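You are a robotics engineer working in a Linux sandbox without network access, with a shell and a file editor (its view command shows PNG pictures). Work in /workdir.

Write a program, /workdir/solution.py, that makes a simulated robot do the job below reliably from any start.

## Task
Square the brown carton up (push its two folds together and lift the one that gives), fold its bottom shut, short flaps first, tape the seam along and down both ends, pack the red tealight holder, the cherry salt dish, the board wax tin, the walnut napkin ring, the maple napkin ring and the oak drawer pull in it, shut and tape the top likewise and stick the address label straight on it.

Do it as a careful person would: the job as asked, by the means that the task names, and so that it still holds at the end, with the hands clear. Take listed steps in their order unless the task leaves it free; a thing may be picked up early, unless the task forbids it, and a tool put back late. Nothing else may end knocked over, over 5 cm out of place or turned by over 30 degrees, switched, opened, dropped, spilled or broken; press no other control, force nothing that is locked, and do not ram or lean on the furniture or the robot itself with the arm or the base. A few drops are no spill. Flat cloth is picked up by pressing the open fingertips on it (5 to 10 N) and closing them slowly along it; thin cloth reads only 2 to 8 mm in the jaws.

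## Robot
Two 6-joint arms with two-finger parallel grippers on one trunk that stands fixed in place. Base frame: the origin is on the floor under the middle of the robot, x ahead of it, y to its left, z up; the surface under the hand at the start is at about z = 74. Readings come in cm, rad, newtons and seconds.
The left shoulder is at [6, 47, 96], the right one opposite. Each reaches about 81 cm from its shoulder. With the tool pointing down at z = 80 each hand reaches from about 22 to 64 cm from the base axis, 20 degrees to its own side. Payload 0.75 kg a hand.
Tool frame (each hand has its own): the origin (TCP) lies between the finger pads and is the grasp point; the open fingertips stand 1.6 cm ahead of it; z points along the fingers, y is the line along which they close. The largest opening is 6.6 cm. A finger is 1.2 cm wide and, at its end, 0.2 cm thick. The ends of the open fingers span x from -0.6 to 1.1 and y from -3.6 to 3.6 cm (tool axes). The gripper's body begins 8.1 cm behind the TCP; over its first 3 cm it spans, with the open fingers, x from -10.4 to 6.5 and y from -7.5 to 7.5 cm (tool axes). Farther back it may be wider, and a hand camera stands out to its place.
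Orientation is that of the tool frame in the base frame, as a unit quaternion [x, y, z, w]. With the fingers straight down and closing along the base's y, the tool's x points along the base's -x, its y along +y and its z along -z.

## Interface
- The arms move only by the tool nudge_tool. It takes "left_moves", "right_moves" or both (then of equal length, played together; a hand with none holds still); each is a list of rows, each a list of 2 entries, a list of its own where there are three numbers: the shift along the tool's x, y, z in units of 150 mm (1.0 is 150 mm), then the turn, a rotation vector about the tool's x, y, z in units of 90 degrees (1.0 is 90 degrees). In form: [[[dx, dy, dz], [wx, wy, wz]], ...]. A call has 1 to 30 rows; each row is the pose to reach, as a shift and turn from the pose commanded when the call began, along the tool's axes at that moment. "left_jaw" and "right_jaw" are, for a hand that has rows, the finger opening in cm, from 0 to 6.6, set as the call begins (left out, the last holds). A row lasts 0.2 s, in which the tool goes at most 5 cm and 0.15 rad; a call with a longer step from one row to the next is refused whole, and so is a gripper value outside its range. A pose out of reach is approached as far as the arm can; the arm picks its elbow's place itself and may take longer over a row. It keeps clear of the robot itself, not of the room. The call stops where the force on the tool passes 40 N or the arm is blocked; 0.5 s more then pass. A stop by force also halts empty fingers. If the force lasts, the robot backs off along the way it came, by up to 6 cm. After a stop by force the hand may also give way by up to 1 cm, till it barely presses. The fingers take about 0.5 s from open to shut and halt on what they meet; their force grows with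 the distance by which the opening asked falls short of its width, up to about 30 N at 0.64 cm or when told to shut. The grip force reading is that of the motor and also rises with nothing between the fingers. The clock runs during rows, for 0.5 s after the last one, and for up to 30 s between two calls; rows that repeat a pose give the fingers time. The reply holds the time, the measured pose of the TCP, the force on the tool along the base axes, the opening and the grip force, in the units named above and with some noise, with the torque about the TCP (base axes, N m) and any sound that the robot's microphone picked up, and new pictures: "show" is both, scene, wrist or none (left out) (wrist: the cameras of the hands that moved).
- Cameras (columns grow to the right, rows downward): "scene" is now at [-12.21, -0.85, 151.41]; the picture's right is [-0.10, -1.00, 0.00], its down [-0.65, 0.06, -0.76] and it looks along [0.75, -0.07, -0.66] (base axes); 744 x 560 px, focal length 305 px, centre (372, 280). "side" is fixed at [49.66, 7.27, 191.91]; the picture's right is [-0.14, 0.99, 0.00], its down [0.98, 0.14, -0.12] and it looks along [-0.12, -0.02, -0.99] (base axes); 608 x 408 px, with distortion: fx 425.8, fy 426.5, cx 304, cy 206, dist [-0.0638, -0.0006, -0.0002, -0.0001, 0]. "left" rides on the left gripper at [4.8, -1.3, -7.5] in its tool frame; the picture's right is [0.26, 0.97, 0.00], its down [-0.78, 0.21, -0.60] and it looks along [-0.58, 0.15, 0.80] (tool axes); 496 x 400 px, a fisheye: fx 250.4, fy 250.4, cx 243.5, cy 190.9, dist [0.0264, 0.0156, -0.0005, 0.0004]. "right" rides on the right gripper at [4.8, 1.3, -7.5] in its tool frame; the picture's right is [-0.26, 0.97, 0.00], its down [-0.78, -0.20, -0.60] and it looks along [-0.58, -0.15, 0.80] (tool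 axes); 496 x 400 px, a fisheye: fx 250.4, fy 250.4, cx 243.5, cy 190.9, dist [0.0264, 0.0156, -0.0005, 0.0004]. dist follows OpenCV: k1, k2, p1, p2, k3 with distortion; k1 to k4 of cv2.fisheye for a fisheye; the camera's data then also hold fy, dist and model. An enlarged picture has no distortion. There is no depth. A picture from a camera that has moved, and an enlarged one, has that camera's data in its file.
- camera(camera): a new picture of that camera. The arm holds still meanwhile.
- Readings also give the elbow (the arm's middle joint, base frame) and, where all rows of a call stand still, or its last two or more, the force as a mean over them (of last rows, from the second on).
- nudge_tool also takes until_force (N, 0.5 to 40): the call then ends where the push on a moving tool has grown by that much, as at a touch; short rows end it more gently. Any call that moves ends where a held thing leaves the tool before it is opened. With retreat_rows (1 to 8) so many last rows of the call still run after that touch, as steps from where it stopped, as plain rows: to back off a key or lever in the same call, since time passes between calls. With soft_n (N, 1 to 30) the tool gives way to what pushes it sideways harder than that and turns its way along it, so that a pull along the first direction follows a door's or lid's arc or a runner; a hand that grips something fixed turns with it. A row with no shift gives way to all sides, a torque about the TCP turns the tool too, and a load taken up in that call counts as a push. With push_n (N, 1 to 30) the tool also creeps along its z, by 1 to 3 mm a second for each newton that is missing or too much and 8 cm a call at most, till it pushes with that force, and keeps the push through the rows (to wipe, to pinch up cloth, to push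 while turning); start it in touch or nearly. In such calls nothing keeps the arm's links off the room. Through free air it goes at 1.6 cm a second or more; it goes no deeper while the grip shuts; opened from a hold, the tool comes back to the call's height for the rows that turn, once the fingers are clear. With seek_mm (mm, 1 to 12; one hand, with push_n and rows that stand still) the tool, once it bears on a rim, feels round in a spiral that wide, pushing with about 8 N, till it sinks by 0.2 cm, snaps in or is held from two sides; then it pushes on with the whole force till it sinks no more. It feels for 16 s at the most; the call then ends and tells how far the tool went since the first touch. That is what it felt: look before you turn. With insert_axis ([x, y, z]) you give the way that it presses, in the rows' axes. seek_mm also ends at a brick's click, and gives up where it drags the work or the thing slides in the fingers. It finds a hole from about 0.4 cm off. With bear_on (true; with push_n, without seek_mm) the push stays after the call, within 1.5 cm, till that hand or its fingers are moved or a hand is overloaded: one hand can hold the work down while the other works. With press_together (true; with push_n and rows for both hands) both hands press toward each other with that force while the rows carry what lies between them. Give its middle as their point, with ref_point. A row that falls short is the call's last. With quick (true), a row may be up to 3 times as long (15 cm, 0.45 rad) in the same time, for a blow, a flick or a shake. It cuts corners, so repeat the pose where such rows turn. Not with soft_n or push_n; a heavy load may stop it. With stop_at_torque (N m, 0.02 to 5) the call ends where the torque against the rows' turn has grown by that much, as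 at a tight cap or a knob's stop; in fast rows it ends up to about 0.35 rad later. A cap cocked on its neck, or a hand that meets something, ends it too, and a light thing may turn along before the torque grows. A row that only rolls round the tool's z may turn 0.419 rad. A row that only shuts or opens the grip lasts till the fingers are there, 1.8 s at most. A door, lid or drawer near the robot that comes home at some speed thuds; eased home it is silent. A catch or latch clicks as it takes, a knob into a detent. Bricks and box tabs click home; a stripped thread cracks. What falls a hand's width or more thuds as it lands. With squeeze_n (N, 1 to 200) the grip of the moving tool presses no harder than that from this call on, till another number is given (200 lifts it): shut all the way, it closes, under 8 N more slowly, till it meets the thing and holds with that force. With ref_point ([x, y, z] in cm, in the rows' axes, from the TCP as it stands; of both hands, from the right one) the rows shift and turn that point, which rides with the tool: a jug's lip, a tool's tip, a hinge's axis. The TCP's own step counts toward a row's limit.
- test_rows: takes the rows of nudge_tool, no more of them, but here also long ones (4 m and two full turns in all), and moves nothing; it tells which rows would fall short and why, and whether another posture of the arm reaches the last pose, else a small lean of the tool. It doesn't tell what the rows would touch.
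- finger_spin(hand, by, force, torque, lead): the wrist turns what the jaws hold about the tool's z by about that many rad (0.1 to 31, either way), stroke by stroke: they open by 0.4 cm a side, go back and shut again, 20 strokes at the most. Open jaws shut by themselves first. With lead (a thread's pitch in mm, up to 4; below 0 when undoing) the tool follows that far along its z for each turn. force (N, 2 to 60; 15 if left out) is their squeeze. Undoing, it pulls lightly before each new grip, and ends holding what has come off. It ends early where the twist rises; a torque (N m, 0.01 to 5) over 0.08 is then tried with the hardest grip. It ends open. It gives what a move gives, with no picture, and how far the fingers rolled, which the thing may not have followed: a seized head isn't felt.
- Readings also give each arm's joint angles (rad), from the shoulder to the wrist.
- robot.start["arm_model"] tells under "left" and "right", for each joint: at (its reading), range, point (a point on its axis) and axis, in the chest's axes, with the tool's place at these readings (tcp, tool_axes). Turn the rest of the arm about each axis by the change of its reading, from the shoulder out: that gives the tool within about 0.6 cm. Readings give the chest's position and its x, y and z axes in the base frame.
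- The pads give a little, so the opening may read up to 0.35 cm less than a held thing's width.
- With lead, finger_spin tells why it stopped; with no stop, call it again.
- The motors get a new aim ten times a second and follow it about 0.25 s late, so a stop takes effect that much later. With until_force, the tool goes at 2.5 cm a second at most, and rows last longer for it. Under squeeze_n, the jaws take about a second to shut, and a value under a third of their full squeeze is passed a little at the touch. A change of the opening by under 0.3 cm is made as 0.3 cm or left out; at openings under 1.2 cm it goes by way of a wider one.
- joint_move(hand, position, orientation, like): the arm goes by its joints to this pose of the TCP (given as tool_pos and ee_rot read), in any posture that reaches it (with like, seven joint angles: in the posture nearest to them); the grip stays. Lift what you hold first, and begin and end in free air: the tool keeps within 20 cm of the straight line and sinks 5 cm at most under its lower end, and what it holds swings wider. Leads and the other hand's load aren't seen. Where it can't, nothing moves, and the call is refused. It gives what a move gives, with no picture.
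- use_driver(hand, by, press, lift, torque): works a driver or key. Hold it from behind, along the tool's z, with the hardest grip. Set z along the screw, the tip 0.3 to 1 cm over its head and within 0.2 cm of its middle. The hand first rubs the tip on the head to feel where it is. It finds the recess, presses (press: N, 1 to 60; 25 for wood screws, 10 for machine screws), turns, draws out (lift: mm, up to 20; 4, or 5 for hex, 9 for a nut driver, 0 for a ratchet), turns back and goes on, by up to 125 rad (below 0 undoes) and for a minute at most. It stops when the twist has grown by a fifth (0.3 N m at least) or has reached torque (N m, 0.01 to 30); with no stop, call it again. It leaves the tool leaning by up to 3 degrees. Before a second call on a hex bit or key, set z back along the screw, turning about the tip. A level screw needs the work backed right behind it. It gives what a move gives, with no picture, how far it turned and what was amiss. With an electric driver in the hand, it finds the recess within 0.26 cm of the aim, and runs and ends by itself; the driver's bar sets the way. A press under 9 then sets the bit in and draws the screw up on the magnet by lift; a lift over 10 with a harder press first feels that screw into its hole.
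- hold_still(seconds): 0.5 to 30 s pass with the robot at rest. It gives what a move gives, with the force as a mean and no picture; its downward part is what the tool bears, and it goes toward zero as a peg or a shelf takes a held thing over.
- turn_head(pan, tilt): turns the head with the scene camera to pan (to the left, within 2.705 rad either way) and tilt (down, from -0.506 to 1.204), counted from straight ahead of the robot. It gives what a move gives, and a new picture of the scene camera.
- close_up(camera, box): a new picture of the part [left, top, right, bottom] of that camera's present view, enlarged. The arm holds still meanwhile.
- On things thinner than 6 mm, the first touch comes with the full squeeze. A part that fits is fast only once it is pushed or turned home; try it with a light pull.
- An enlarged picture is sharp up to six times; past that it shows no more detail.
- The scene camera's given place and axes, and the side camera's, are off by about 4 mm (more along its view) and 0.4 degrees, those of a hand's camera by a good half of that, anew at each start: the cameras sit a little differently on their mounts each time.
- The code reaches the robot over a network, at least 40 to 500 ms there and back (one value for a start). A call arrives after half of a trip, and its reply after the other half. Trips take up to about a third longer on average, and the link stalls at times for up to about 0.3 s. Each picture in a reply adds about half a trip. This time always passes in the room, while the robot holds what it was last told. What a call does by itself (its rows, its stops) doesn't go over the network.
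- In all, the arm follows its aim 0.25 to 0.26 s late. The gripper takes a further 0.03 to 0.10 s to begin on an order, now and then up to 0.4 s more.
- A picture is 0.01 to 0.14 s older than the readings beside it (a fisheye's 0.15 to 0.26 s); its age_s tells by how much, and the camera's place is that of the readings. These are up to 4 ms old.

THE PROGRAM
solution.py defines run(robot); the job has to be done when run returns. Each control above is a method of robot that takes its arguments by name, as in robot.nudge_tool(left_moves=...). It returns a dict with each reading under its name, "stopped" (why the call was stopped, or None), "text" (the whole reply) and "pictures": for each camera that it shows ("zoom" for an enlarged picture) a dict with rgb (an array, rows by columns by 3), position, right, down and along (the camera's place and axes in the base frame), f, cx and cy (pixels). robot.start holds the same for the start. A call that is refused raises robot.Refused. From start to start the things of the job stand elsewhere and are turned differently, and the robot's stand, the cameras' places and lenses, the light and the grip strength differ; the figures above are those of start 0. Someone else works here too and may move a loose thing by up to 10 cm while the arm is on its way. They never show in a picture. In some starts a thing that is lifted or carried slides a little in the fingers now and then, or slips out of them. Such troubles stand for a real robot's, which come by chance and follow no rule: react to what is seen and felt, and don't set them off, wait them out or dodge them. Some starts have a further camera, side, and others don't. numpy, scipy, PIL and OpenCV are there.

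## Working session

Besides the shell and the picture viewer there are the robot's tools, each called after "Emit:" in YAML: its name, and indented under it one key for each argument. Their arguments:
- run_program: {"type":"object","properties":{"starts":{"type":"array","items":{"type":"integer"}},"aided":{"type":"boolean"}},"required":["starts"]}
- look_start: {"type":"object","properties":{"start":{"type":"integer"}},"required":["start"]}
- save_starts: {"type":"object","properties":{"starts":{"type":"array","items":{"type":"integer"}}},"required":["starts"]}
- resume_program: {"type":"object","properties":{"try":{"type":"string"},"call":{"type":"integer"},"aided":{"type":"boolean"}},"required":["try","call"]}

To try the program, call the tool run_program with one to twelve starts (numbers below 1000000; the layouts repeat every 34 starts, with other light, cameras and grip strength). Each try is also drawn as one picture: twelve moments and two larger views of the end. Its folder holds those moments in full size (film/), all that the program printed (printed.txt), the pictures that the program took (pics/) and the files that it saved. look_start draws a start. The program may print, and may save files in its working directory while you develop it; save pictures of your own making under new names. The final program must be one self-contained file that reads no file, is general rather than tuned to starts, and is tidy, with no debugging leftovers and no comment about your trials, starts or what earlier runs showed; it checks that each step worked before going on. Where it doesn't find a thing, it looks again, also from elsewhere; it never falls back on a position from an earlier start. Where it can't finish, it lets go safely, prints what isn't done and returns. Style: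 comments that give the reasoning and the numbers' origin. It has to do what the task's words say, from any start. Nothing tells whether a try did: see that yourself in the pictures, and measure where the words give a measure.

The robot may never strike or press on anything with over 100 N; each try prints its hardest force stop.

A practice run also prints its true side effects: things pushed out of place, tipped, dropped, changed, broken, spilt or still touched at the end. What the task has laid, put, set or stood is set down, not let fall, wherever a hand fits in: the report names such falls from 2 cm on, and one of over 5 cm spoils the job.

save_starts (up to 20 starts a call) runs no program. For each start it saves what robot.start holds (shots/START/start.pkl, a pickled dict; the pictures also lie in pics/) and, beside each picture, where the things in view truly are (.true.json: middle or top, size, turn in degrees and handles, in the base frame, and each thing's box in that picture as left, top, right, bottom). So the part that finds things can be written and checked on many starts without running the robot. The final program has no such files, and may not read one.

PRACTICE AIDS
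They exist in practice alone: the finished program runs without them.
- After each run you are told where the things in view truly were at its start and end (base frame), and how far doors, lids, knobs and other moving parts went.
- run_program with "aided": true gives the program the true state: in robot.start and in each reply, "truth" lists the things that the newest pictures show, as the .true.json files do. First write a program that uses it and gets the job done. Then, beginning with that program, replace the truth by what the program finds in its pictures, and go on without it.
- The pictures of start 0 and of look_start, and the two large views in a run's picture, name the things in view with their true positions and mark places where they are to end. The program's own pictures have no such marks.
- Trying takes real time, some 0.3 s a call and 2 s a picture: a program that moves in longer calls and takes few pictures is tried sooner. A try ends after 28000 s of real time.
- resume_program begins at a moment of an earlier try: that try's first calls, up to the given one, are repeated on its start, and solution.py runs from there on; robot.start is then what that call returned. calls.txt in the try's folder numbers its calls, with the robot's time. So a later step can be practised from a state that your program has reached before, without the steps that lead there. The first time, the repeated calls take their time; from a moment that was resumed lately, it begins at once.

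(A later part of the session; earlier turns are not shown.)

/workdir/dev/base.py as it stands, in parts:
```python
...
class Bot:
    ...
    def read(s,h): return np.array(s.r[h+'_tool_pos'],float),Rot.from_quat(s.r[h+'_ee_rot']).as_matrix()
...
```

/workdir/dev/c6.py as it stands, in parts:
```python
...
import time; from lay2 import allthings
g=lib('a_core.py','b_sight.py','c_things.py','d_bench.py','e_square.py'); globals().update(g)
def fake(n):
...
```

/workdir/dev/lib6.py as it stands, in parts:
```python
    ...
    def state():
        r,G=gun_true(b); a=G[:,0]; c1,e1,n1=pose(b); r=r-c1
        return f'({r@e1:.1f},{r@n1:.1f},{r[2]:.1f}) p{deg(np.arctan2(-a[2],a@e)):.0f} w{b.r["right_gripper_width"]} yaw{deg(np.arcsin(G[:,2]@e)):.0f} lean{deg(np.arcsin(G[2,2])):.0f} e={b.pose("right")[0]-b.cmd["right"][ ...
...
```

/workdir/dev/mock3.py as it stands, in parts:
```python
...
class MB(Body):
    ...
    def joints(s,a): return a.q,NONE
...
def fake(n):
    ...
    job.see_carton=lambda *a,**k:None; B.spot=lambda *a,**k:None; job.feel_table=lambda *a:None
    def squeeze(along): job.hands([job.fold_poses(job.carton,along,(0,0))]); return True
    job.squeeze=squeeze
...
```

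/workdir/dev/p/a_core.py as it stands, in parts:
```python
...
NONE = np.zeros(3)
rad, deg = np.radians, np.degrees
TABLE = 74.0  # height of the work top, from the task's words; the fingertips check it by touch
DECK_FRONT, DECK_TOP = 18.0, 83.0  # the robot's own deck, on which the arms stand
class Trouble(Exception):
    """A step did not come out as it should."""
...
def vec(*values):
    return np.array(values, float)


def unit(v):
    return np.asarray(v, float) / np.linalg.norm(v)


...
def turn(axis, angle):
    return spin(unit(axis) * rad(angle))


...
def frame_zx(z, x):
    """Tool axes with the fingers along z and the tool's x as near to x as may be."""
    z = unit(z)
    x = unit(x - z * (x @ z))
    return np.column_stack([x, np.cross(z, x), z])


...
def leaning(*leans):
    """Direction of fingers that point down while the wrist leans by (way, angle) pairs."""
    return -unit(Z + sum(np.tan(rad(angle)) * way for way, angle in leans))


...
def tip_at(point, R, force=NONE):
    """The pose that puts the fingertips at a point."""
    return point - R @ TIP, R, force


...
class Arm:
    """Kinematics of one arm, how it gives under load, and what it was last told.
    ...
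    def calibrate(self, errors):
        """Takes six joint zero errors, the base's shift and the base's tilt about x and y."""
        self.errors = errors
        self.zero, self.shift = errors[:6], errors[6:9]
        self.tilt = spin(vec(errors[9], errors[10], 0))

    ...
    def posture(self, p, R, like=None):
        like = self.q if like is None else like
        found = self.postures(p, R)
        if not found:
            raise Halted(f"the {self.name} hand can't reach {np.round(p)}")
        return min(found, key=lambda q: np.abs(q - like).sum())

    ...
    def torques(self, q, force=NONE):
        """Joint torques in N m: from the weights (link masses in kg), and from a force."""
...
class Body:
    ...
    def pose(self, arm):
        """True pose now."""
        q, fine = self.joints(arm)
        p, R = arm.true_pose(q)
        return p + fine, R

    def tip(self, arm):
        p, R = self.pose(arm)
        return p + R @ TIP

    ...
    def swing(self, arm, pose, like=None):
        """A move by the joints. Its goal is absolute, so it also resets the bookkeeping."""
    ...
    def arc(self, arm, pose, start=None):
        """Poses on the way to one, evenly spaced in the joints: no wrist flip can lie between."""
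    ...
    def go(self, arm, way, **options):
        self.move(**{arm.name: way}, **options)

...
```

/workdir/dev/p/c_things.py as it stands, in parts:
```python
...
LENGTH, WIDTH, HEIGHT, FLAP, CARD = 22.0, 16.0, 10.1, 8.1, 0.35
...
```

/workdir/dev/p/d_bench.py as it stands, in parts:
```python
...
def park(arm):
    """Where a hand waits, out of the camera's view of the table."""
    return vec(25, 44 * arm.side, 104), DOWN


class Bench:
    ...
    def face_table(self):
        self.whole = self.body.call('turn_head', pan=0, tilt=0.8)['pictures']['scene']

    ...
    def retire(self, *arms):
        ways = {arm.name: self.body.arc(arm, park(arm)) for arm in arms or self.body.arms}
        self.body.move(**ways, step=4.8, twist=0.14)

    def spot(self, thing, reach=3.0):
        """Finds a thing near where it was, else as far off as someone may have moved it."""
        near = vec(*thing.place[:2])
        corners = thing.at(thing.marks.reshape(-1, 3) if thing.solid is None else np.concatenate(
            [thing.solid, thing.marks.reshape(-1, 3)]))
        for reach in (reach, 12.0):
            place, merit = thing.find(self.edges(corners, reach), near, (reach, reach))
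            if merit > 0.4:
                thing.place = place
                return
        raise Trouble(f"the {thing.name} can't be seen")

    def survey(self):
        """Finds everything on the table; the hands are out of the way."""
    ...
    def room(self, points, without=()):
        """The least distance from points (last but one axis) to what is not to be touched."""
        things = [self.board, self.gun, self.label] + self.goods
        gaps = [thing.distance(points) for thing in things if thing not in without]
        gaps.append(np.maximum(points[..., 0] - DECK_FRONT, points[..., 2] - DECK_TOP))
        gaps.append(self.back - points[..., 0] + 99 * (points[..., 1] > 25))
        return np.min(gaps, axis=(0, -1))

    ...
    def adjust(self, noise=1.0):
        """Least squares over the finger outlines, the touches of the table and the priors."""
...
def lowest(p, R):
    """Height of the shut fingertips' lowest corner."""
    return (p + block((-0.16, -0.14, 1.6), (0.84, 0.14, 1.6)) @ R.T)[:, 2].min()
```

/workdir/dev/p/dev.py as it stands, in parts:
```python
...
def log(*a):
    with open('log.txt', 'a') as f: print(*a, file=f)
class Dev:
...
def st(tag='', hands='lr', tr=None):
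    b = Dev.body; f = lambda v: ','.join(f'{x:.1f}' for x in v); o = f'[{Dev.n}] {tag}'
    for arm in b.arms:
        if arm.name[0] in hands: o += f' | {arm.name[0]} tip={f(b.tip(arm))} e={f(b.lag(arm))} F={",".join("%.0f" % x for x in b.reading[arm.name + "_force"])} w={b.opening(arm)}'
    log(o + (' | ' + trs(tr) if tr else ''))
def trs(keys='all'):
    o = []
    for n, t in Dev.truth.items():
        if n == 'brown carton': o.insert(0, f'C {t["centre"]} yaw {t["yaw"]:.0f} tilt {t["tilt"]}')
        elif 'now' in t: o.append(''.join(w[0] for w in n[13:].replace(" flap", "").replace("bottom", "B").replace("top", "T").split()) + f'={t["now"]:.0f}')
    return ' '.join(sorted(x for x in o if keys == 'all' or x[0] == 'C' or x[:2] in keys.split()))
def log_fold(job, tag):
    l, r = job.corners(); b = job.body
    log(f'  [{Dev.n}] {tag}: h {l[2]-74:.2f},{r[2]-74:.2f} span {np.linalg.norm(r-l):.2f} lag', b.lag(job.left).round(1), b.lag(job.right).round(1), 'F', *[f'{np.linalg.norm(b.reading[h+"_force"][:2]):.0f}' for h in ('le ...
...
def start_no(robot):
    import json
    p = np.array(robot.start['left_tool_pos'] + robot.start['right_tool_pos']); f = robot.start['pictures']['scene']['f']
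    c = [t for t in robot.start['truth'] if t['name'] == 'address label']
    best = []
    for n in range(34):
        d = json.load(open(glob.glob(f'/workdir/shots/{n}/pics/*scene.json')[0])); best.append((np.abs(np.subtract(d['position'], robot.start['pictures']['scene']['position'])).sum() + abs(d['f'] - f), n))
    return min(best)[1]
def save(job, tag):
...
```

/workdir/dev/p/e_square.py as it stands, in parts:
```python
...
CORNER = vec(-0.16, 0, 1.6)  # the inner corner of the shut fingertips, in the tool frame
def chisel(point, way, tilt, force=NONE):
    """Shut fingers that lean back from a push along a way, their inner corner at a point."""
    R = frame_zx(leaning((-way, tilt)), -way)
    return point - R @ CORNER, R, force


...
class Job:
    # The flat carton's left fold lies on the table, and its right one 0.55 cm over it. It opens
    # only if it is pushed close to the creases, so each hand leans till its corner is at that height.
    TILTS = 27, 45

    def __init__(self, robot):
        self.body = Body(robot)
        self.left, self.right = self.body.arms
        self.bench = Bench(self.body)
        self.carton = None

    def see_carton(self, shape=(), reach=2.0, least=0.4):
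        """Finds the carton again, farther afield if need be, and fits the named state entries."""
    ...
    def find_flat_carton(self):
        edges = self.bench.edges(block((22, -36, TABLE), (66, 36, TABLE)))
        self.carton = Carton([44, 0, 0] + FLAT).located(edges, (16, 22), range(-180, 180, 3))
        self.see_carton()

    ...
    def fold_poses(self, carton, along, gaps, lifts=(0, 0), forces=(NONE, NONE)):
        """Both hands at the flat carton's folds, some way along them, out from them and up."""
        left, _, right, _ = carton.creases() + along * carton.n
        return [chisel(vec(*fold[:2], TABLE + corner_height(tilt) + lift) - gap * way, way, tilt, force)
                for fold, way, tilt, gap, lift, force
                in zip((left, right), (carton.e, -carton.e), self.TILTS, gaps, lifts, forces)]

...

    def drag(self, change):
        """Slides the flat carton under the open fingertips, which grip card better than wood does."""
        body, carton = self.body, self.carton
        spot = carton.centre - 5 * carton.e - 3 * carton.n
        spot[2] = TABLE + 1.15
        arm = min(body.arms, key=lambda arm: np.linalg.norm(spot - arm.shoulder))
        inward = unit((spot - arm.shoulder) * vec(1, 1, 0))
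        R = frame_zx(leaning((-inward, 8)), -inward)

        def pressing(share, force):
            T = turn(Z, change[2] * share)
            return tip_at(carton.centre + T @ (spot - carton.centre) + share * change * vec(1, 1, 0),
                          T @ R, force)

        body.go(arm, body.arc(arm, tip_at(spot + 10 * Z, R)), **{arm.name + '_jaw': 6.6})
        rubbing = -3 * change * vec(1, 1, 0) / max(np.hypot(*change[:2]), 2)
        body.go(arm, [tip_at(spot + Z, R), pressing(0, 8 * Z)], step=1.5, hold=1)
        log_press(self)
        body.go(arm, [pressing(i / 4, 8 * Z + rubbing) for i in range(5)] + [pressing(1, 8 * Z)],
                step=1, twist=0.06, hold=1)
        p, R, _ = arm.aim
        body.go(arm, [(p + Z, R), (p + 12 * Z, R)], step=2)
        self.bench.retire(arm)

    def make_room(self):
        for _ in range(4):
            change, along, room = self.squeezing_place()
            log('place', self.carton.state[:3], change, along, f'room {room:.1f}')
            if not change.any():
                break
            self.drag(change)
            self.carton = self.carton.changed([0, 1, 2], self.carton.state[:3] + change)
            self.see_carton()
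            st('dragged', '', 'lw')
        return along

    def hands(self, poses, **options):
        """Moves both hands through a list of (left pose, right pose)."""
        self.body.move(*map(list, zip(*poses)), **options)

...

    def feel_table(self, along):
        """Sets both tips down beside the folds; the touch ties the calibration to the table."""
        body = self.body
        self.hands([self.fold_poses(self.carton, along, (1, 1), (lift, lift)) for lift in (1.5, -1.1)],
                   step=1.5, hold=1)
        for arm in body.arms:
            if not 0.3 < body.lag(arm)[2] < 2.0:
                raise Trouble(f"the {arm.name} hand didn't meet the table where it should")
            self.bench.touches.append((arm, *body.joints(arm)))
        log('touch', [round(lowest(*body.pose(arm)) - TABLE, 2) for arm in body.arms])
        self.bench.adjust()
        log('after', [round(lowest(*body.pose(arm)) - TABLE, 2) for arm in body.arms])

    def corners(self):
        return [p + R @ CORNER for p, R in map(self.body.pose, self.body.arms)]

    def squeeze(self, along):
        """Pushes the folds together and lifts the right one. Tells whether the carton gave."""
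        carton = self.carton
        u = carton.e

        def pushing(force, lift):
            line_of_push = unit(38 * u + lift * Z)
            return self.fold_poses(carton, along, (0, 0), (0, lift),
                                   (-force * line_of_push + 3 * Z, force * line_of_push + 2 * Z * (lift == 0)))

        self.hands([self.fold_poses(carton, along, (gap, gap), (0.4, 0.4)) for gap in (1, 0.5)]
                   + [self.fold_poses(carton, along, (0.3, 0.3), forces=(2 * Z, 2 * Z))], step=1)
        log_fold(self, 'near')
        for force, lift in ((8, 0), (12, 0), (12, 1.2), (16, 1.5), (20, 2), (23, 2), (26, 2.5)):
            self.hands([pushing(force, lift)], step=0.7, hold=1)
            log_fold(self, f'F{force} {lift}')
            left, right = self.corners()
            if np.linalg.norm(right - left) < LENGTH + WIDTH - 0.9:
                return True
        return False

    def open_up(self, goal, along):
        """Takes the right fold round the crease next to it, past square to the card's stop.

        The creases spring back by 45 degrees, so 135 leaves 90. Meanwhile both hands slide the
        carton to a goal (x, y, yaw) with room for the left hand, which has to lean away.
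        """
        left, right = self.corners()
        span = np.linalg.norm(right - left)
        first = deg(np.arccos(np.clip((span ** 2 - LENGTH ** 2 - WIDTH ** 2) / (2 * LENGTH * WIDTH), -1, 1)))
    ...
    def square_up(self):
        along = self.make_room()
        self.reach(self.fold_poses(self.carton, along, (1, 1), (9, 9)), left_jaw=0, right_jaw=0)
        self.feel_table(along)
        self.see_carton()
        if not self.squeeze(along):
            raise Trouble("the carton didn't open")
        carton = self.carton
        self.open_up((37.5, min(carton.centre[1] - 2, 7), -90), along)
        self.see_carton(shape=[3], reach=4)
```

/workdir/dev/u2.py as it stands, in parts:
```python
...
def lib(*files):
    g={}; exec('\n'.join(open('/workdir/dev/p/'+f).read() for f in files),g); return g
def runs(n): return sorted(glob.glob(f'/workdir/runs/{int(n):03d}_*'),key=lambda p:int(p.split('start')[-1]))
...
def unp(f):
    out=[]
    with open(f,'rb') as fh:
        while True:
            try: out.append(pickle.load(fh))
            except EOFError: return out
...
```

Emit:
resume_program:
  try: "071_start6"
  call: 59
  aided: true

```text
start 6: the program ran to its end; ended at 150 s after 40 calls; force stops 0; side effects: none; picture: runs/072_start6/film.png
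truly, at the start (base frame, cm): red tealight holder middle [29.4, 48.3, 76.9], turned 10.0 degrees; brown carton inside top [39.2, 7.9, 82.3], turned -82.0 degrees; cherry salt dish middle [41.3, 32.8, 76.7], turned 10.0 degrees; board wax tin middle [38.1, 49.9, 76.3], turned 10.0 degrees; walnut napkin ring middle [32.6, 31.2, 76.7], turned 10.0 degrees; maple napkin ring middle [39.7, 41.3, 76.7], turned 10.0 degrees; oak drawer pull middle [31.0, 39.7, 76.9], turned 10.0 degrees; address label middle [49.2, -48.1, 81.5], turned -87.0 degrees; brown carton front bottom flap middle [34.6, 7.2, 74.2], turned to 0.0 degrees (shut 90.0, open 0.0); brown carton left bottom flap middle [34.6, 10.3, 74.8], turned to 0.0 degrees (shut 90.0, open 0.0); brown carton back bottom flap middle [36.7, -8.6, 75.1], turned to 0.0 degrees (shut 90.0, open 0.0); brown carton left wall middle [43.2, 11.4, 74.8], turned to 2.0 degrees (shut 90.0, open 0.0); order board middle [35.4, 40.5, 74.6], turned 10.0 degrees; brown carton back wall middle [45.8, -7.4, 75.1], turned to 178.0 degrees (shut 90.0, open 0.0); brown carton left top flap middle [51.9, 12.6, 74.8], turned to 0.0 degrees (shut 90.0, open 0.0); brown carton front top flap middle [52.7, 9.7, 74.2], turned to 0.0 degrees (shut 90.0, open 0.0)
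truly, at the end (base frame, cm): brown carton middle [44.0, 6.6, 74.2], turned -96.0 degrees; red tealight holder middle [29.4, 48.3, 76.9], turned 10.0 degrees; brown carton inside top [39.6, 7.1, 82.3], turned -96.0 degrees; cherry salt dish middle [41.3, 32.8, 76.7], turned 10.0 degrees; board wax tin middle [38.1, 49.9, 76.3], turned 10.0 degrees; walnut napkin ring middle [32.6, 31.2, 76.7], turned 10.0 degrees; maple napkin ring middle [39.7, 41.3, 76.7], turned 10.0 degrees; oak drawer pull middle [31.0, 39.7, 76.9], turned 10.0 degrees; address label middle [49.2, -48.1, 81.5], turned -87.0 degrees; brown carton front bottom flap middle [34.9, 7.6, 74.2], turned to 0.0 degrees (shut 90.0, open 0.0); brown carton left bottom flap middle [35.6, 10.5, 74.8], turned to 0.4 degrees (shut 90.0, open 0.0); brown carton left wall middle [44.3, 9.6, 74.8], turned to 2.0 degrees (shut 90.0, open 0.0); brown carton back bottom flap middle [33.2, -8.3, 75.1], turned to 0.0 degrees (shut 90.0, open 0.0); brown carton back wall middle [42.3, -9.3, 75.1], turned to 178.0 degrees (shut 90.0, open 0.0); brown carton left top flap middle [53.0, 8.7, 74.8], turned to 0.0 degrees (shut 90.0, open 0.0); brown carton front top flap middle [53.1, 5.7, 74.2], turned to 0.0 degrees (shut 90.0, open 0.0)
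truly, parts that move: brown carton front bottom flap turns from 90 (shut) to 0 (open) degrees: 0 at the start, 0 to 0 on the way, 0 at the end; brown carton left bottom flap turns from 90 (shut) to 0 (open) degrees: 0 at the start, 0 to 0.4 on the way, 0.4 at the end; brown carton back bottom flap turns from 90 (shut) to 0 (open) degrees: 0 at the start, 0 to 0 on the way, 0 at the end; brown carton left wall turns from 90 (shut) to 0 (open) degrees: 2 at the start, 2 to 2 on the way, 2 at the end; brown carton back wall turns from 90 (shut) to 0 (open) degrees: 178 at the start, 178 to 178 on the way, 178 at the end; brown carton left top flap turns from 90 (shut) to 0 (open) degrees: 0 at the start, 0 to 0 on the way, 0 at the end; brown carton front top flap turns from 90 (shut) to 0 (open) degrees: 0 at the start, 0 to 0 on the way, 0 at the end; brown carton back top flap turns from 90 (shut) to 0 (open) degrees: 0 at the start, 0 to 0 on the way, 0 at the end
```

```bash
cd /workdir; cat runs/072_start6/log.txt; cat runs/072_start6/printed.txt | tail -5
```

```text
restored /workdir/runs/071_start6/ck_seen.pkl 0.3
A 0 0 6.6 8 lag [ 0.1 -0.2  0.9] [-0.1  0.1  0.4] [0.6 0.3 0.4] F [-5.9, 7.9, 11.0] [-5.1, 5.6, 2.2] tip [3.7 0.3 0. ] carton [ 4.  -0.2 -5. ] 0 lw=2
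B 0 0 6.6 18 lag [ 0.3 -0.2  0.7] [0.  0.1 0.3] [-0.6 -0.2  0.3] F [-3.2, 5.0, 15.3] [7.4, -4.3, 4.0] tip [-3.6 -0.3 -0. ] carton [-3.6 -0.4  0. ] 0 lw=2
C 8 0 6.6 18 lag [ 0.5 -0.   0.8] [0.2 0.3 0.3] [0.4 0.1 0.3] F [-1.4, 1.9, 17.9] [-7.3, 3.3, 10.5] tip [ 3.3 -0.3  0. ] carton [ 3.3 -0.3  0. ] 0 lw=2
D -8 0 6.6 18 lag [ 0.5 -0.3  0.8] [0.2 0.1 0.3] [-0.5 -0.3  0.3] F [-1.8, 2.5, 13.3] [3.2, 0.3, 2.1] tip [-3.7 -0.4 -0. ] carton [-3.7 -0.1  1. ] 0 lw=2
E 0 0 0 14 lag [0.3 0.  0.6] [0.3 0.1 0.3] [0.5 0.1 0.3] F [-0.4, 1.1, 12.9] [-7.2, 4.8, 5.3] tip [ 3.3 -0.   0. ] carton [ 3.4 -0.2 -4. ] 0 lw=2
F 0 0 3 14 lag [ 0.4 -0.2  0.7] [0.1 0.  0.3] [-0.1 -0.2  0.3] F [-1.1, 2.3, 13.5] [5.7, -4.4, 0.9] tip [-3.2 -0.3 -0. ] carton [-3.1 -0.4 -2. ] 0 lw=2
G 0 10 6.6 14 lag [ 0.7 -0.1  0.7] [0.4 0.2 0.2] [0.7 0.4 0.2] F [0.3, -1.8, 12.3] [-6.5, 4.4, 4.3] tip [ 3.3  0.3 -0. ] carton [ 3.1  0.2 -3. ] 0 lw=2
H 25 0 0 14 lag [ 0.4 -0.3  0.8] [ 0.  -0.   0.2] [ 0.  -0.1  0.3] F [-3.5, 4.6, 13.1] [6.2, -3.7, 4.4] tip [-3.  -0.1  0. ] carton [-2.9 -0.3 -2. ] 0 lw=2
TROUBLE the left hand can't reach [42.  5. 81.]
[99] x | l tip=38.6,5.0,80.3 e=0.2,-0.3,0.9 F=0,-0,-2 w=0.0 | r tip=24.5,-43.2,102.3 e=-0.4,0.0,-0.2 F=0,-0,-1 w=6.6 | C [44.0, 6.6, 74.2] yaw -96 tilt 0 lw=2
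```

```bash
cd /workdir/dev; grep -n "def grav" -A14 base.py; grep -n "def lag" -A10 base.py; cat > g1.py <<'EOF'
from u2 import *
g=lib('a_core.py'); globals().update(g)
M=unp(runs(72)[0]+'/moves.pkl'); a=Arm('left',1)
for m in M[:14]:
    r=m['rows'][-1]['left']; a.calibrate(np.zeros(11)); qc=a.posture(*r[0],like=r[2]); q=np.delete(m['reading']['left_joint angles'],2)
    w=a.torques(r[2])[0]
    print(m['tag'],'q-aim',deg(q-r[2]),'q-cmd',deg(q-qc),'slack',r[3],'w',w[1:5])
EOF
python3 g1.py
```

```text
56:def lag(h,q,way,loads=(),press=()):
57-    t=torques(h,q,loads)*SOFT
58-    return (torques(h,q,list(loads)+list(press))*SOFT if press else t)+BIAS-way*(RUB+0.55*np.abs(t))
59-def q6(q7): return np.delete(np.asarray(q7,float),2)
60-def q7(q): return [float(v) for v in np.insert(q,2,0.0)]
61-
62-def log(*a):
63-    with open('log.txt','a') as f: print(*a,file=f)
64-class Bot:
65-    def __init__(s,robot):
66-        s.rb=robot; s.r=robot.start; s.cmd={}; s.nom={}; s.qd={}; s.way={h:np.zeros(6) for h in SIDE}; s.load={h:[] for h in SIDE}; s.push={h:np.zeros(3) for h in SIDE}; s.push_at={h:V(0,0,1.6) for h in SIDE}; s.n=0; s.lenient=False; s.quiet=False; s.heard=[]; s.truth={}; s.seen={}
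air q-aim [ 0.25 -0.33 -1.02 -0.34  0.61  0.01] q-cmd [ 0.15  0.22 -0.2  -0.07  0.88  0.07] slack [ 1.  1. -1. -1. -1. -1.] w [9.23 3.52 0.06 0.09]
air q-aim [ 0.27 -1.08  0.4  -0.56 -0.29  0.29] q-cmd [ 0.19 -0.52  0.27 -0.3  -0.01  0.34] slack [ 0.81  1.    1.   -1.   -1.   -0.94] w [9.29 3.43 0.05 0.09]
press q-aim [ 0.16 -0.59  0.42 -0.56  0.23 -0.29] q-cmd [ 0.09 -0.65 -0.01 -0.41  0.49 -0.24] slack [ 0.75  1.    1.   -1.   -1.   -0.93] w [9.31 3.4  0.05 0.09]
press q-aim [-0.36 -0.16 -0.47 -0.74  0.35 -0.15] q-cmd [ 0.42 -0.16  0.13 -0.13  0.3  -0.09] slack [-1.    1.   -1.   -0.85  1.   -1.  ] w [9.64 3.52 0.05 0.09]
press q-aim [-0.21  0.06 -1.65 -0.69  0.63 -0.14] q-cmd [-0.13  2.57 -0.81 -0.47  0.43 -0.08] slack [-0.76 -1.   -1.   -0.76  1.   -1.  ] w [9.57 3.61 0.06 0.09]
air q-aim [ 0.08 -0.33 -0.85 -0.74  0.09  0.41] q-cmd [-0.02  2.1  -0.97 -0.5   0.37  0.1 ] slack [ 1.   -1.    1.   -0.87 -1.    1.  ] w [9.23 3.52 0.06 0.09]
air q-aim [ 0.1  -0.39 -0.58 -0.68  0.22  0.52] q-cmd [ 0.02  0.16 -0.7  -0.42  0.5   0.22] slack [ 0.81  1.    1.   -0.97 -1.    1.  ] w [9.29 3.43 0.05 0.09]
press q-aim [-0.01 -0.19 -0.15 -0.33  0.63  0.4 ] q-cmd [-0.09 -1.03 -0.97 -0.32  0.86  0.1 ] slack [ 0.75  1.    1.   -1.   -1.    1.  ] w [9.31 3.4  0.05 0.09]
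press q-aim [ 0.57 -0.31  0.07  0.14  0.51  0.44] q-cmd [-1.07  0.6  -0.95 -0.95  0.41  0.14] slack [ 1. -1.  1. -1. -1.  1.] w [8.99 3.29 0.05 0.09]
press q-aim [-0.08 -0.15 -1.11 -0.44  0.56  0.28] q-cmd [-0.18  2.22 -0.31 -0.21  0.36 -0.01] slack [ 1.   -1.   -1.   -0.84  1.    0.91] w [8.9  3.42 0.06 0.09]
air q-aim [-0.09 -0.6  -0.35 -0.64  0.06  0.21] q-cmd [ 0.01  1.74 -0.47 -0.38  0.4   0.28] slack [-1. -1.  1. -1. -1. -1.] w [8.8  3.47 0.05 0.2 ]
air q-aim [-0.19 -0.5  -0.58 -0.79  0.25 -0.1 ] q-cmd [-0.09  0.03 -0.71 -0.54  0.6  -0.09] slack [-1.    1.    1.   -1.   -1.   -0.71] w [8.88 3.36 0.05 0.2 ]
press q-aim [-0.18 -0.37  0.09 -0.5   0.59 -0.05] q-cmd [-0.08 -1.23 -0.77 -0.46  0.68 -0.05] slack [-1.    1.    1.   -1.   -1.   -0.61] w [8.91 3.32 0.04 0.2 ]
press q-aim [-0.4   0.05 -0.56  0.03  0.38 -0.28] q-cmd [ 1.24 -0.7  -0.28  0.62  0.31 -0.22] slack [-1.  1. -1.  1.  1. -1.] w [9.24 3.44 0.04 0.2 ]
```

```bash
cd /workdir/dev/p; python3 - <<'EOF'
s=open('d_bench.py').read()
s=s.replace('''    def spot(self, thing, reach=3.0):''','''    def anchor(self):
        """Parks both hands by absolute moves; the rows of later calls build on these."""
        self.retire()
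        for arm in self.body.arms:
            self.body.swing(arm, park(arm))

    def spot(self, thing, reach=3.0):''')
s=s.replace("gaps.append(np.maximum(points[..., 0] - DECK_FRONT, points[..., 2] - DECK_TOP))","gaps.append(np.maximum(points[..., 0] - DECK_FRONT, points[..., 2] - DECK_TOP) - 1)")
open('d_bench.py','w').write(s)
s=open('e_square.py').read()
a=s.index('    def drag(self'); b=s.index('    def make_room')
s=s[:a]+'''    def drag(self, change):
        """Slides the flat carton under the open fingertips, which grip card better than wood does."""
        body, carton = self.body, self.carton
        spot = carton.centre - 5 * carton.e - carton.n  # over the wall that lies on the table
        spot[2] = TABLE + 1.2
        arm = min(body.arms, key=lambda arm: np.linalg.norm(spot - arm.shoulder))
        outward = carton.e * np.sign(carton.e @ (spot - arm.shoulder))
        R = frame_zx(leaning((-outward, 12)), -outward)

        def pressing(share, force):
            T = turn(Z, change[2] * share)
            return tip_at(carton.centre + T @ (spot - carton.centre) + share * change * vec(1, 1, 0),
                          T @ R, force)

        body.go(arm, body.arc(arm, tip_at(spot + 10 * Z, R)), **{arm.name + '_jaw': 6.6})
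        rubbing = -5 * change * vec(1, 1, 0) / max(np.hypot(*change[:2]), 2)
        body.go(arm, [tip_at(spot + Z, R), pressing(0, 12 * Z)], step=1.5, hold=1)
        body.go(arm, [pressing(i / 4, 12 * Z + rubbing) for i in range(5)] + [pressing(1, 12 * Z)],
                step=1, twist=0.06, hold=1)
        p, R, _ = arm.aim
        body.go(arm, [(p + Z, R), (p + 12 * Z, R)], step=2)
        self.bench.retire(arm)

'''+s[b:]
a=s.index('    def feel_table(self'); b=s.index('    def open_up')
s=s[:a]+'''    def feel_table(self, along):
        """Sets both tips down beside the folds; the touch ties the calibration to the table."""
        body = self.body
        gaps = 0.7, 1.8
        self.hands([self.fold_poses(self.carton, along, gaps, (lift, lift)) for lift in (3, 1)], step=1.5)
        log_fold(self, 'above')
        heights = None
        for force in (2, 5, 8, 11):
            self.hands([self.fold_poses(self.carton, along, gaps, (-0.1, -0.1), (force * Z, force * Z))], step=0.4)
            before, heights = heights, np.array([body.tip(arm)[2] for arm in body.arms])
            log_fold(self, f'down {force}')
            if before is not None and np.all(before - heights < 0.06):
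                break
        else:
            raise Trouble("the hands didn't meet the table where they should")
        self.bench.touches += [(arm, *body.joints(arm)) for arm in body.arms]
        log('touch', [round(float(lowest(*body.pose(arm))) - TABLE, 2) for arm in body.arms])
        self.bench.adjust()

    def corners(self):
        return [p + R @ CORNER for p, R in map(self.body.pose, self.body.arms)]

    def squeeze(self, along, height):
        """Pushes the folds together and lifts the right one. Tells whether the carton gave.

        The left tip stays on the table as a stop. The right one comes in just clear of it, since
        a tip that is pushed over the table digs in, and meets its fold at the given height.
        """
        body, u = self.body, self.carton.e
        stop = self.corners()[0]
        base = vec(*stop[:2], TABLE) + (LENGTH + WIDTH) * u

        def right(gap, height, force=NONE):
            return chisel(base + gap * u + height * Z, -u, self.TILTS[1], force)

        error = 0
        for _ in range(3):
            body.go(self.right, [right(4, height + 1.5), right(2.2, height + 0.4 - error)], step=0.8)
            error += self.corners()[1][2] - TABLE - height - 0.4
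            body.go(self.right, right(0.9, height - error), step=0.4)
            miss = self.corners()[1][2] - TABLE - height
            log_fold(self, f'hover {error:.2f}')
            error += miss
            if abs(miss) < 0.1:
                break
        body.go(self.right, right(0, height - error, 1.5 * u), step=0.4)
        log_fold(self, 'met')
        for force, angle in ((6, 2), (10, 2), (10, 8), (14, 8), (18, 8), (22, 8), (22, 14), (18, 22), (14, 30)):
            C = (WIDTH * np.cos(rad(angle)) - WIDTH, height - error + WIDTH * np.sin(rad(angle - 2)))
            push = force * unit((LENGTH + WIDTH + C[0]) * u + C[1] * Z)
            self.hands([(chisel(stop, u, self.TILTS[0], -push + 4 * Z), right(*C, push))], step=0.7, hold=1)
            log_fold(self, f'F{force} {angle}')
        left, right = self.corners()
        return np.linalg.norm(right - left) < LENGTH + WIDTH - 0.7

'''+s[b:]
s=s.replace("""        self.feel_table(along)
        self.see_carton()
        if not self.squeeze(along):""","""        self.feel_table(along)
        if not self.squeeze(along, self.HEIGHT):""")
s=s.replace("    TILTS = 27, 45\n","    TILTS = 27, 38\n    HEIGHT = 0.85\n")
open('e_square.py','w').write(s)
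EOF
cat > x2.py <<'EOF'
def run(robot):
    job=Job(robot); Dev.body=job.body; n=start_no(robot)
    Job.TILTS=[(27,38),(24,38),(31,38),(27,32)][n%4]; log('start',n,Job.TILTS)
    try:
        job.bench.anchor(); job.bench.face_table(); job.bench.calibrate(); job.bench.survey(); job.find_flat_carton()
        log('front',job.bench.front,'card',job.bench.back); save(job,'seen')
        job.square_up(); log('seen',job.carton.state[:4],f'{job.carton.fit:.2f}',trs('lw')); save(job,'square')
    except Trouble as t: log('TROUBLE',t); st('x',tr='lw')
EOF
./mk [a-w]_*.py dev.py x2.py; cd ..; sed -i 's/def squeeze(along): job/def squeeze(along,h): job/' mock3.py; python3 mock3.py 0 5 6 11 23
```

```text
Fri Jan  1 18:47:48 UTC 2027
0 20  
5 20  
6 20  
11 20  
23 2  TROUBLE the right hand can't reach [38.  2. 77.] in drag
```

Emit:
run_program:
  starts: [0,5,6,11]
  aided: true

```text
start 0: the program ran to its end; ended at 177 s after 99 calls; force stops 0; side effects: none; picture: runs/073_start0/film.png
truly, at the start (base frame, cm): brown carton middle [39.8, 10.6, 74.2], turned -98.0 degrees; red tealight holder middle [53.3, 31.2, 76.9], turned 126.0 degrees; brown carton inside top [35.4, 11.3, 82.3], turned -98.0 degrees; cherry salt dish middle [62.1, 48.6, 76.7], turned 126.0 degrees; board wax tin middle [48.1, 38.3, 76.3], turned 126.0 degrees; walnut napkin ring middle [67.3, 41.5, 76.7], turned 126.0 degrees; maple napkin ring middle [55.1, 43.5, 76.7], turned 126.0 degrees; oak drawer pull middle [60.3, 36.3, 76.9], turned 126.0 degrees; address label middle [55.0, -46.5, 81.5], turned -88.0 degrees; brown carton back bottom flap middle [28.6, -3.9, 75.1], turned to 0.0 degrees (shut 90.0, open 0.0); brown carton back wall middle [37.6, -5.2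, 75.1], turned to 178.0 degrees (shut 90.0, open 0.0); brown carton front bottom flap middle [30.8, 11.9, 74.2], turned to 0.0 degrees (shut 90.0, open 0.0); brown carton left bottom flap middle [31.6, 14.8, 74.8], turned to 0.0 degrees (shut 90.0, open 0.0); brown carton left wall middle [40.3, 13.6, 74.8], turned to 2.0 degrees (shut 90.0, open 0.0); brown carton back top flap middle [46.7, -6.5, 75.1], turned to 0.0 degrees (shut 90.0, open 0.0); brown carton front top flap middle [48.9, 9.4, 74.2], turned to 0.0 degrees (shut 90.0, open 0.0)
truly, at the end (base frame, cm): brown carton middle [37.1, 8.8, 74.2], turned -88.0 degrees; red tealight holder middle [53.3, 31.2, 76.9], turned 126.0 degrees; brown carton inside top [32.7, 8.6, 82.3], turned -88.0 degrees; cherry salt dish middle [62.1, 48.6, 76.7], turned 126.0 degrees; board wax tin middle [48.1, 38.3, 76.3], turned 126.0 degrees; walnut napkin ring middle [67.3, 41.5, 76.7], turned 126.0 degrees; maple napkin ring middle [55.1, 43.5, 76.7], turned 126.0 degrees; oak drawer pull middle [60.3, 36.3, 76.9], turned 126.0 degrees; address label middle [55.0, -46.5, 81.5], turned -88.0 degrees; red tape gun middle [43.5, -27.6, 76.9], turned 5.0 degrees; label feeder middle [58.3, -46.4, 77.7], turned -88.0 degrees; brown carton left bottom flap middle [28.3, 11.5, 74.8], turned to 0.3 degrees (shut 90.0, open 0.0); order board middle [57.7, 39.9, 74.6], turned 126.0 degrees; brown carton right bottom flap middle [29.1, -10.5, 74.5], turned to -0.0 degrees (shut 90.0, open 0.0)
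truly, parts that move: brown carton back bottom flap turns from 90 (shut) to 0 (open) degrees: 0 at the start, 0 to 0 on the way, 0 at the end; brown carton back wall turns from 90 (shut) to 0 (open) degrees: 178 at the start, 178 to 178 on the way, 178 at the end; brown carton front bottom flap turns from 90 (shut) to 0 (open) degrees: 0 at the start, 0 to 0 on the way, 0 at the end; brown carton left bottom flap turns from 90 (shut) to 0 (open) degrees: 0 at the start, 0 to 0.3 on the way, 0.3 at the end; brown carton left wall turns from 90 (shut) to 0 (open) degrees: 2 at the start, 2 to 2 on the way, 2 at the end; brown carton back top flap turns from 90 (shut) to 0 (open) degrees: 0 at the start, 0 to 0 on the way, 0 at the end; brown carton front top flap turns from 90 (shut) to 0 (open) degrees: 0 at the start, 0 to 0 on the way, 0 at the end; brown carton left top flap turns from 90 (shut) to 0 (open) degrees: 0 at the start, 0 to 0 on the way, 0 at the end

start 5: the program ran to its end; ended at 267 s after 119 calls; force stops 0; side effects: none; picture: runs/073_start5/film.png
truly, at the start (base frame, cm): brown carton middle [42.3, 10.5, 74.2], turned -74.0 degrees; red tealight holder middle [46.3, 31.6, 76.9], turned 86.0 degrees; brown carton inside top [38.0, 9.3, 82.3], turned -74.0 degrees; cherry salt dish middle [64.3, 39.1, 76.7], turned 86.0 degrees; board wax tin middle [47.0, 40.4, 76.3], turned 86.0 degrees; walnut napkin ring middle [63.6, 30.3, 76.7], turned 86.0 degrees; maple napkin ring middle [55.6, 39.7, 76.7], turned 86.0 degrees; oak drawer pull middle [55.0, 31.0, 76.9], turned 86.0 degrees; address label middle [51.6, -45.1, 81.5], turned -105.0 degrees; brown carton back bottom flap middle [38.0, -7.4, 75.1], turned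 to 0.0 degrees (shut 90.0, open 0.0); brown carton front bottom flap middle [33.6, 8.0, 74.2], turned to 0.0 degrees (shut 90.0, open 0.0); brown carton left wall middle [41.5, 13.4, 74.8], turned to 2.0 degrees (shut 90.0, open 0.0); brown carton left bottom flap middle [33.1, 11.0, 74.8], turned to 0.0 degrees (shut 90.0, open 0.0); brown carton left top flap middle [49.9, 15.9, 74.8], turned to 0.0 degrees (shut 90.0, open 0.0); order board middle [55.3, 35.3, 74.6], turned 86.0 degrees; brown carton back wall middle [46.8, -4.8, 75.1], turned to 178.0 degrees (shut 90.0, open 0.0)
truly, at the end (base frame, cm): brown carton middle [39.2, 4.5, 74.2], turned -88.0 degrees; red tealight holder middle [46.3, 31.7, 76.9], turned 86.0 degrees; brown carton inside top [34.8, 4.3, 82.3], turned -88.0 degrees; cherry salt dish middle [64.3, 39.1, 76.7], turned 86.0 degrees; board wax tin middle [47.0, 40.4, 76.3], turned 86.0 degrees; walnut napkin ring middle [63.6, 30.3, 76.7], turned 86.0 degrees; maple napkin ring middle [55.6, 39.8, 76.7], turned 86.0 degrees; oak drawer pull middle [55.0, 31.0, 76.9], turned 86.0 degrees; address label middle [51.6, -45.1, 81.5], turned -105.0 degrees; brown carton left bottom flap middle [30.1, 15.8, 82.3], turned to 0.0 degrees (shut 90.0, open 0.0); brown carton left wall middle [38.9, 16.1, 82.3], turned to 93.0 degrees (shut 90.0, open 0.0); label feeder middle [54.8, -45.9, 77.7], turned -105.0 degrees; brown carton back bottom flap middle [30.1, 5.0, 90.5], turned to 0.1 degrees (shut 90.0, open 0.0); brown carton left top flap middle [47.6, 16.3, 82.4], turned to 0.8 degrees (shut 90.0, open 0.0); red tape gun middle [50.1, -27.2, 76.9], turned -5.0 degrees; order board middle [55.3, 35.4, 74.6], turned 86.0 degrees
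truly, parts that move: brown carton back bottom flap turns from 90 (shut) to 0 (open) degrees: 0 at the start, 0 to 0.1 on the way, 0.1 at the end; brown carton front bottom flap turns from 90 (shut) to 0 (open) degrees: 0 at the start, 0 to 1.2 on the way, 1.2 at the end; brown carton left wall turns from 90 (shut) to 0 (open) degrees: 2 at the start, 2 to 135 on the way, 93 at the end; brown carton left bottom flap turns from 90 (shut) to 0 (open) degrees: 0 at the start, 0 to 0 on the way, 0 at the end; brown carton left top flap turns from 90 (shut) to 0 (open) degrees: 0 at the start, 0 to 0.8 on the way, 0.8 at the end; brown carton back wall turns from 90 (shut) to 0 (open) degrees: 178 at the start, 45 to 178 on the way, 87 at the end; brown carton front top flap turns from 90 (shut) to 0 (open) degrees: 0 at the start, 0 to 0.8 on the way, 0.6 at the end; brown carton right bottom flap turns from 90 (shut) to 0 (open) degrees: -0 at the start, -0 to -0 on the way, -0 at the end

start 6: the program ran to its end; ended at 228 s after 116 calls; force stops 0; side effects: none; picture: runs/073_start6/film.png
truly, at the start (base frame, cm): red tealight holder middle [29.4, 48.3, 76.9], turned 10.0 degrees; brown carton inside top [39.2, 7.9, 82.3], turned -82.0 degrees; cherry salt dish middle [41.3, 32.8, 76.7], turned 10.0 degrees; board wax tin middle [38.1, 49.9, 76.3], turned 10.0 degrees; walnut napkin ring middle [32.6, 31.2, 76.7], turned 10.0 degrees; maple napkin ring middle [39.7, 41.3, 76.7], turned 10.0 degrees; oak drawer pull middle [31.0, 39.7, 76.9], turned 10.0 degrees; address label middle [49.2, -48.1, 81.5], turned -87.0 degrees; brown carton front bottom flap middle [34.6, 7.2, 74.2], turned to 0.0 degrees (shut 90.0, open 0.0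); brown carton left bottom flap middle [34.6, 10.3, 74.8], turned to 0.0 degrees (shut 90.0, open 0.0); brown carton back bottom flap middle [36.7, -8.6, 75.1], turned to 0.0 degrees (shut 90.0, open 0.0); brown carton left wall middle [43.2, 11.4, 74.8], turned to 2.0 degrees (shut 90.0, open 0.0); order board middle [35.4, 40.5, 74.6], turned 10.0 degrees; brown carton back wall middle [45.8, -7.4, 75.1], turned to 178.0 degrees (shut 90.0, open 0.0); brown carton left top flap middle [51.9, 12.6, 74.8], turned to 0.0 degrees (shut 90.0, open 0.0); brown carton front top flap middle [52.7, 9.7, 74.2], turned to 0.0 degrees (shut 90.0, open 0.0)
truly, at the end (base frame, cm): brown carton middle [48.0, 9.8, 74.2], turned -80.0 degrees; red tealight holder middle [29.4, 48.3, 76.9], turned 10.0 degrees; brown carton inside top [43.6, 9.1, 82.3], turned -80.0 degrees; cherry salt dish middle [41.3, 32.8, 76.7], turned 10.0 degrees; board wax tin middle [38.1, 49.9, 76.3], turned 10.0 degrees; walnut napkin ring middle [32.6, 31.2, 76.7], turned 10.0 degrees; maple napkin ring middle [39.7, 41.3, 76.7], turned 10.0 degrees; oak drawer pull middle [31.0, 39.7, 76.9], turned 10.0 degrees; address label middle [49.2, -48.1, 81.5], turned -87.0 degrees; order board middle [35.4, 40.5, 74.6], turned 10.0 degrees; red tape gun middle [44.3, -31.7, 76.9], turned -6.0 degrees; label feeder middle [52.5, -47.9, 77.7], turned -87.0 degrees
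truly, parts that move: brown carton front bottom flap turns from 90 (shut) to 0 (open) degrees: 0 at the start, 0 to 0 on the way, 0 at the end; brown carton left bottom flap turns from 90 (shut) to 0 (open) degrees: 0 at the start, 0 to 0 on the way, 0 at the end; brown carton back bottom flap turns from 90 (shut) to 0 (open) degrees: 0 at the start, 0 to 0 on the way, 0 at the end; brown carton left wall turns from 90 (shut) to 0 (open) degrees: 2 at the start, 2 to 2 on the way, 2 at the end; brown carton back wall turns from 90 (shut) to 0 (open) degrees: 178 at the start, 178 to 178 on the way, 178 at the end; brown carton left top flap turns from 90 (shut) to 0 (open) degrees: 0 at the start, 0 to 0 on the way, 0 at the end; brown carton front top flap turns from 90 (shut) to 0 (open) degrees: 0 at the start, 0 to 0 on the way, 0 at the end; brown carton right bottom flap turns from 90 (shut) to 0 (open) degrees: -0 at the start, -0 to -0 on the way, -0 at the end

start 11: the program ran to its end; ended at 240 s after 116 calls; force stops 0; side effects: none; picture: runs/073_start11/film.png
truly, at the start (base frame, cm): brown carton middle [47.0, 6.0, 74.2], turned -89.0 degrees; red tealight holder middle [49.2, 26.8, 76.9], turned 123.0 degrees; brown carton inside top [42.5, 5.9, 82.3], turned -89.0 degrees; cherry salt dish middle [59.0, 43.6, 76.7], turned 123.0 degrees; board wax tin middle [44.4, 34.1, 76.3], turned 123.0 degrees; walnut napkin ring middle [63.8, 36.3, 76.7], turned 123.0 degrees; maple napkin ring middle [51.7, 38.9, 76.7], turned 123.0 degrees; oak drawer pull middle [56.5, 31.5, 76.9], turned 123.0 degrees; address label middle [43.1, -50.2, 81.5], turned -58.0 degrees; brown carton front bottom flap middle [37.9, 5.8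, 74.2], turned to 0.0 degrees (shut 90.0, open 0.0); brown carton left bottom flap middle [38.2, 8.9, 74.8], turned to 0.0 degrees (shut 90.0, open 0.0); brown carton back bottom flap middle [38.1, -10.1, 75.1], turned to 0.0 degrees (shut 90.0, open 0.0); brown carton left wall middle [47.0, 9.0, 74.8], turned to 2.0 degrees (shut 90.0, open 0.0); brown carton back wall middle [47.2, -10.0, 75.1], turned to 178.0 degrees (shut 90.0, open 0.0); order board middle [54.1, 35.2, 74.6], turned 123.0 degrees; brown carton left top flap middle [55.7, 9.1, 74.8], turned to 0.0 degrees (shut 90.0, open 0.0)
truly, at the end (base frame, cm): brown carton middle [32.7, 6.9, 74.2], turned -102.0 degrees; red tealight holder middle [49.2, 27.0, 76.9], turned 123.0 degrees; brown carton inside top [28.3, 7.8, 82.3], turned -102.0 degrees; cherry salt dish middle [59.1, 43.8, 76.7], turned 123.0 degrees; board wax tin middle [44.5, 34.4, 76.3], turned 123.0 degrees; walnut napkin ring middle [63.8, 36.4, 76.7], turned 123.0 degrees; maple napkin ring middle [51.8, 39.1, 76.7], turned 123.0 degrees; oak drawer pull middle [56.5, 31.7, 76.9], turned 123.0 degrees; address label middle [43.1, -50.2, 81.5], turned -58.0 degrees; label feeder middle [45.9, -48.5, 77.7], turned -58.0 degrees; red tape gun middle [41.1, -27.3, 76.9], turned -8.0 degrees; order board middle [54.1, 35.4, 74.6], turned 123.0 degrees; brown carton left bottom flap middle [24.7, 11.6, 74.9], turned to -0.6 degrees (shut 90.0, open 0.0); brown carton right wall middle [28.7, -11.7, 74.5], turned to 2.0 degrees (shut 90.0, open 0.0); brown carton right top flap middle [37.2, -13.5, 74.5], turned to 0.1 degrees (shut 90.0, open 0.0)
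truly, parts that move: brown carton front bottom flap turns from 90 (shut) to 0 (open) degrees: 0 at the start, 0 to 2.2 on the way, 0.4 at the end; brown carton left bottom flap turns from 90 (shut) to 0 (open) degrees: 0 at the start, -1.3 to 0.4 on the way, -0.6 at the end; brown carton back bottom flap turns from 90 (shut) to 0 (open) degrees: 0 at the start, 0 to 0.2 on the way, 0.2 at the end; brown carton left wall turns from 90 (shut) to 0 (open) degrees: 2 at the start, 2 to 10.5 on the way, 2 at the end; brown carton back wall turns from 90 (shut) to 0 (open) degrees: 178 at the start, 169.5 to 178 on the way, 178 at the end; brown carton left top flap turns from 90 (shut) to 0 (open) degrees: 0 at the start, 0 to 0.1 on the way, 0.1 at the end; brown carton front top flap turns from 90 (shut) to 0 (open) degrees: 0 at the start, -1.4 to 0.3 on the way, 0.1 at the end; brown carton right bottom flap turns from 90 (shut) to 0 (open) degrees: -0 at the start, -0 to -0 on the way, -0 at the end
```

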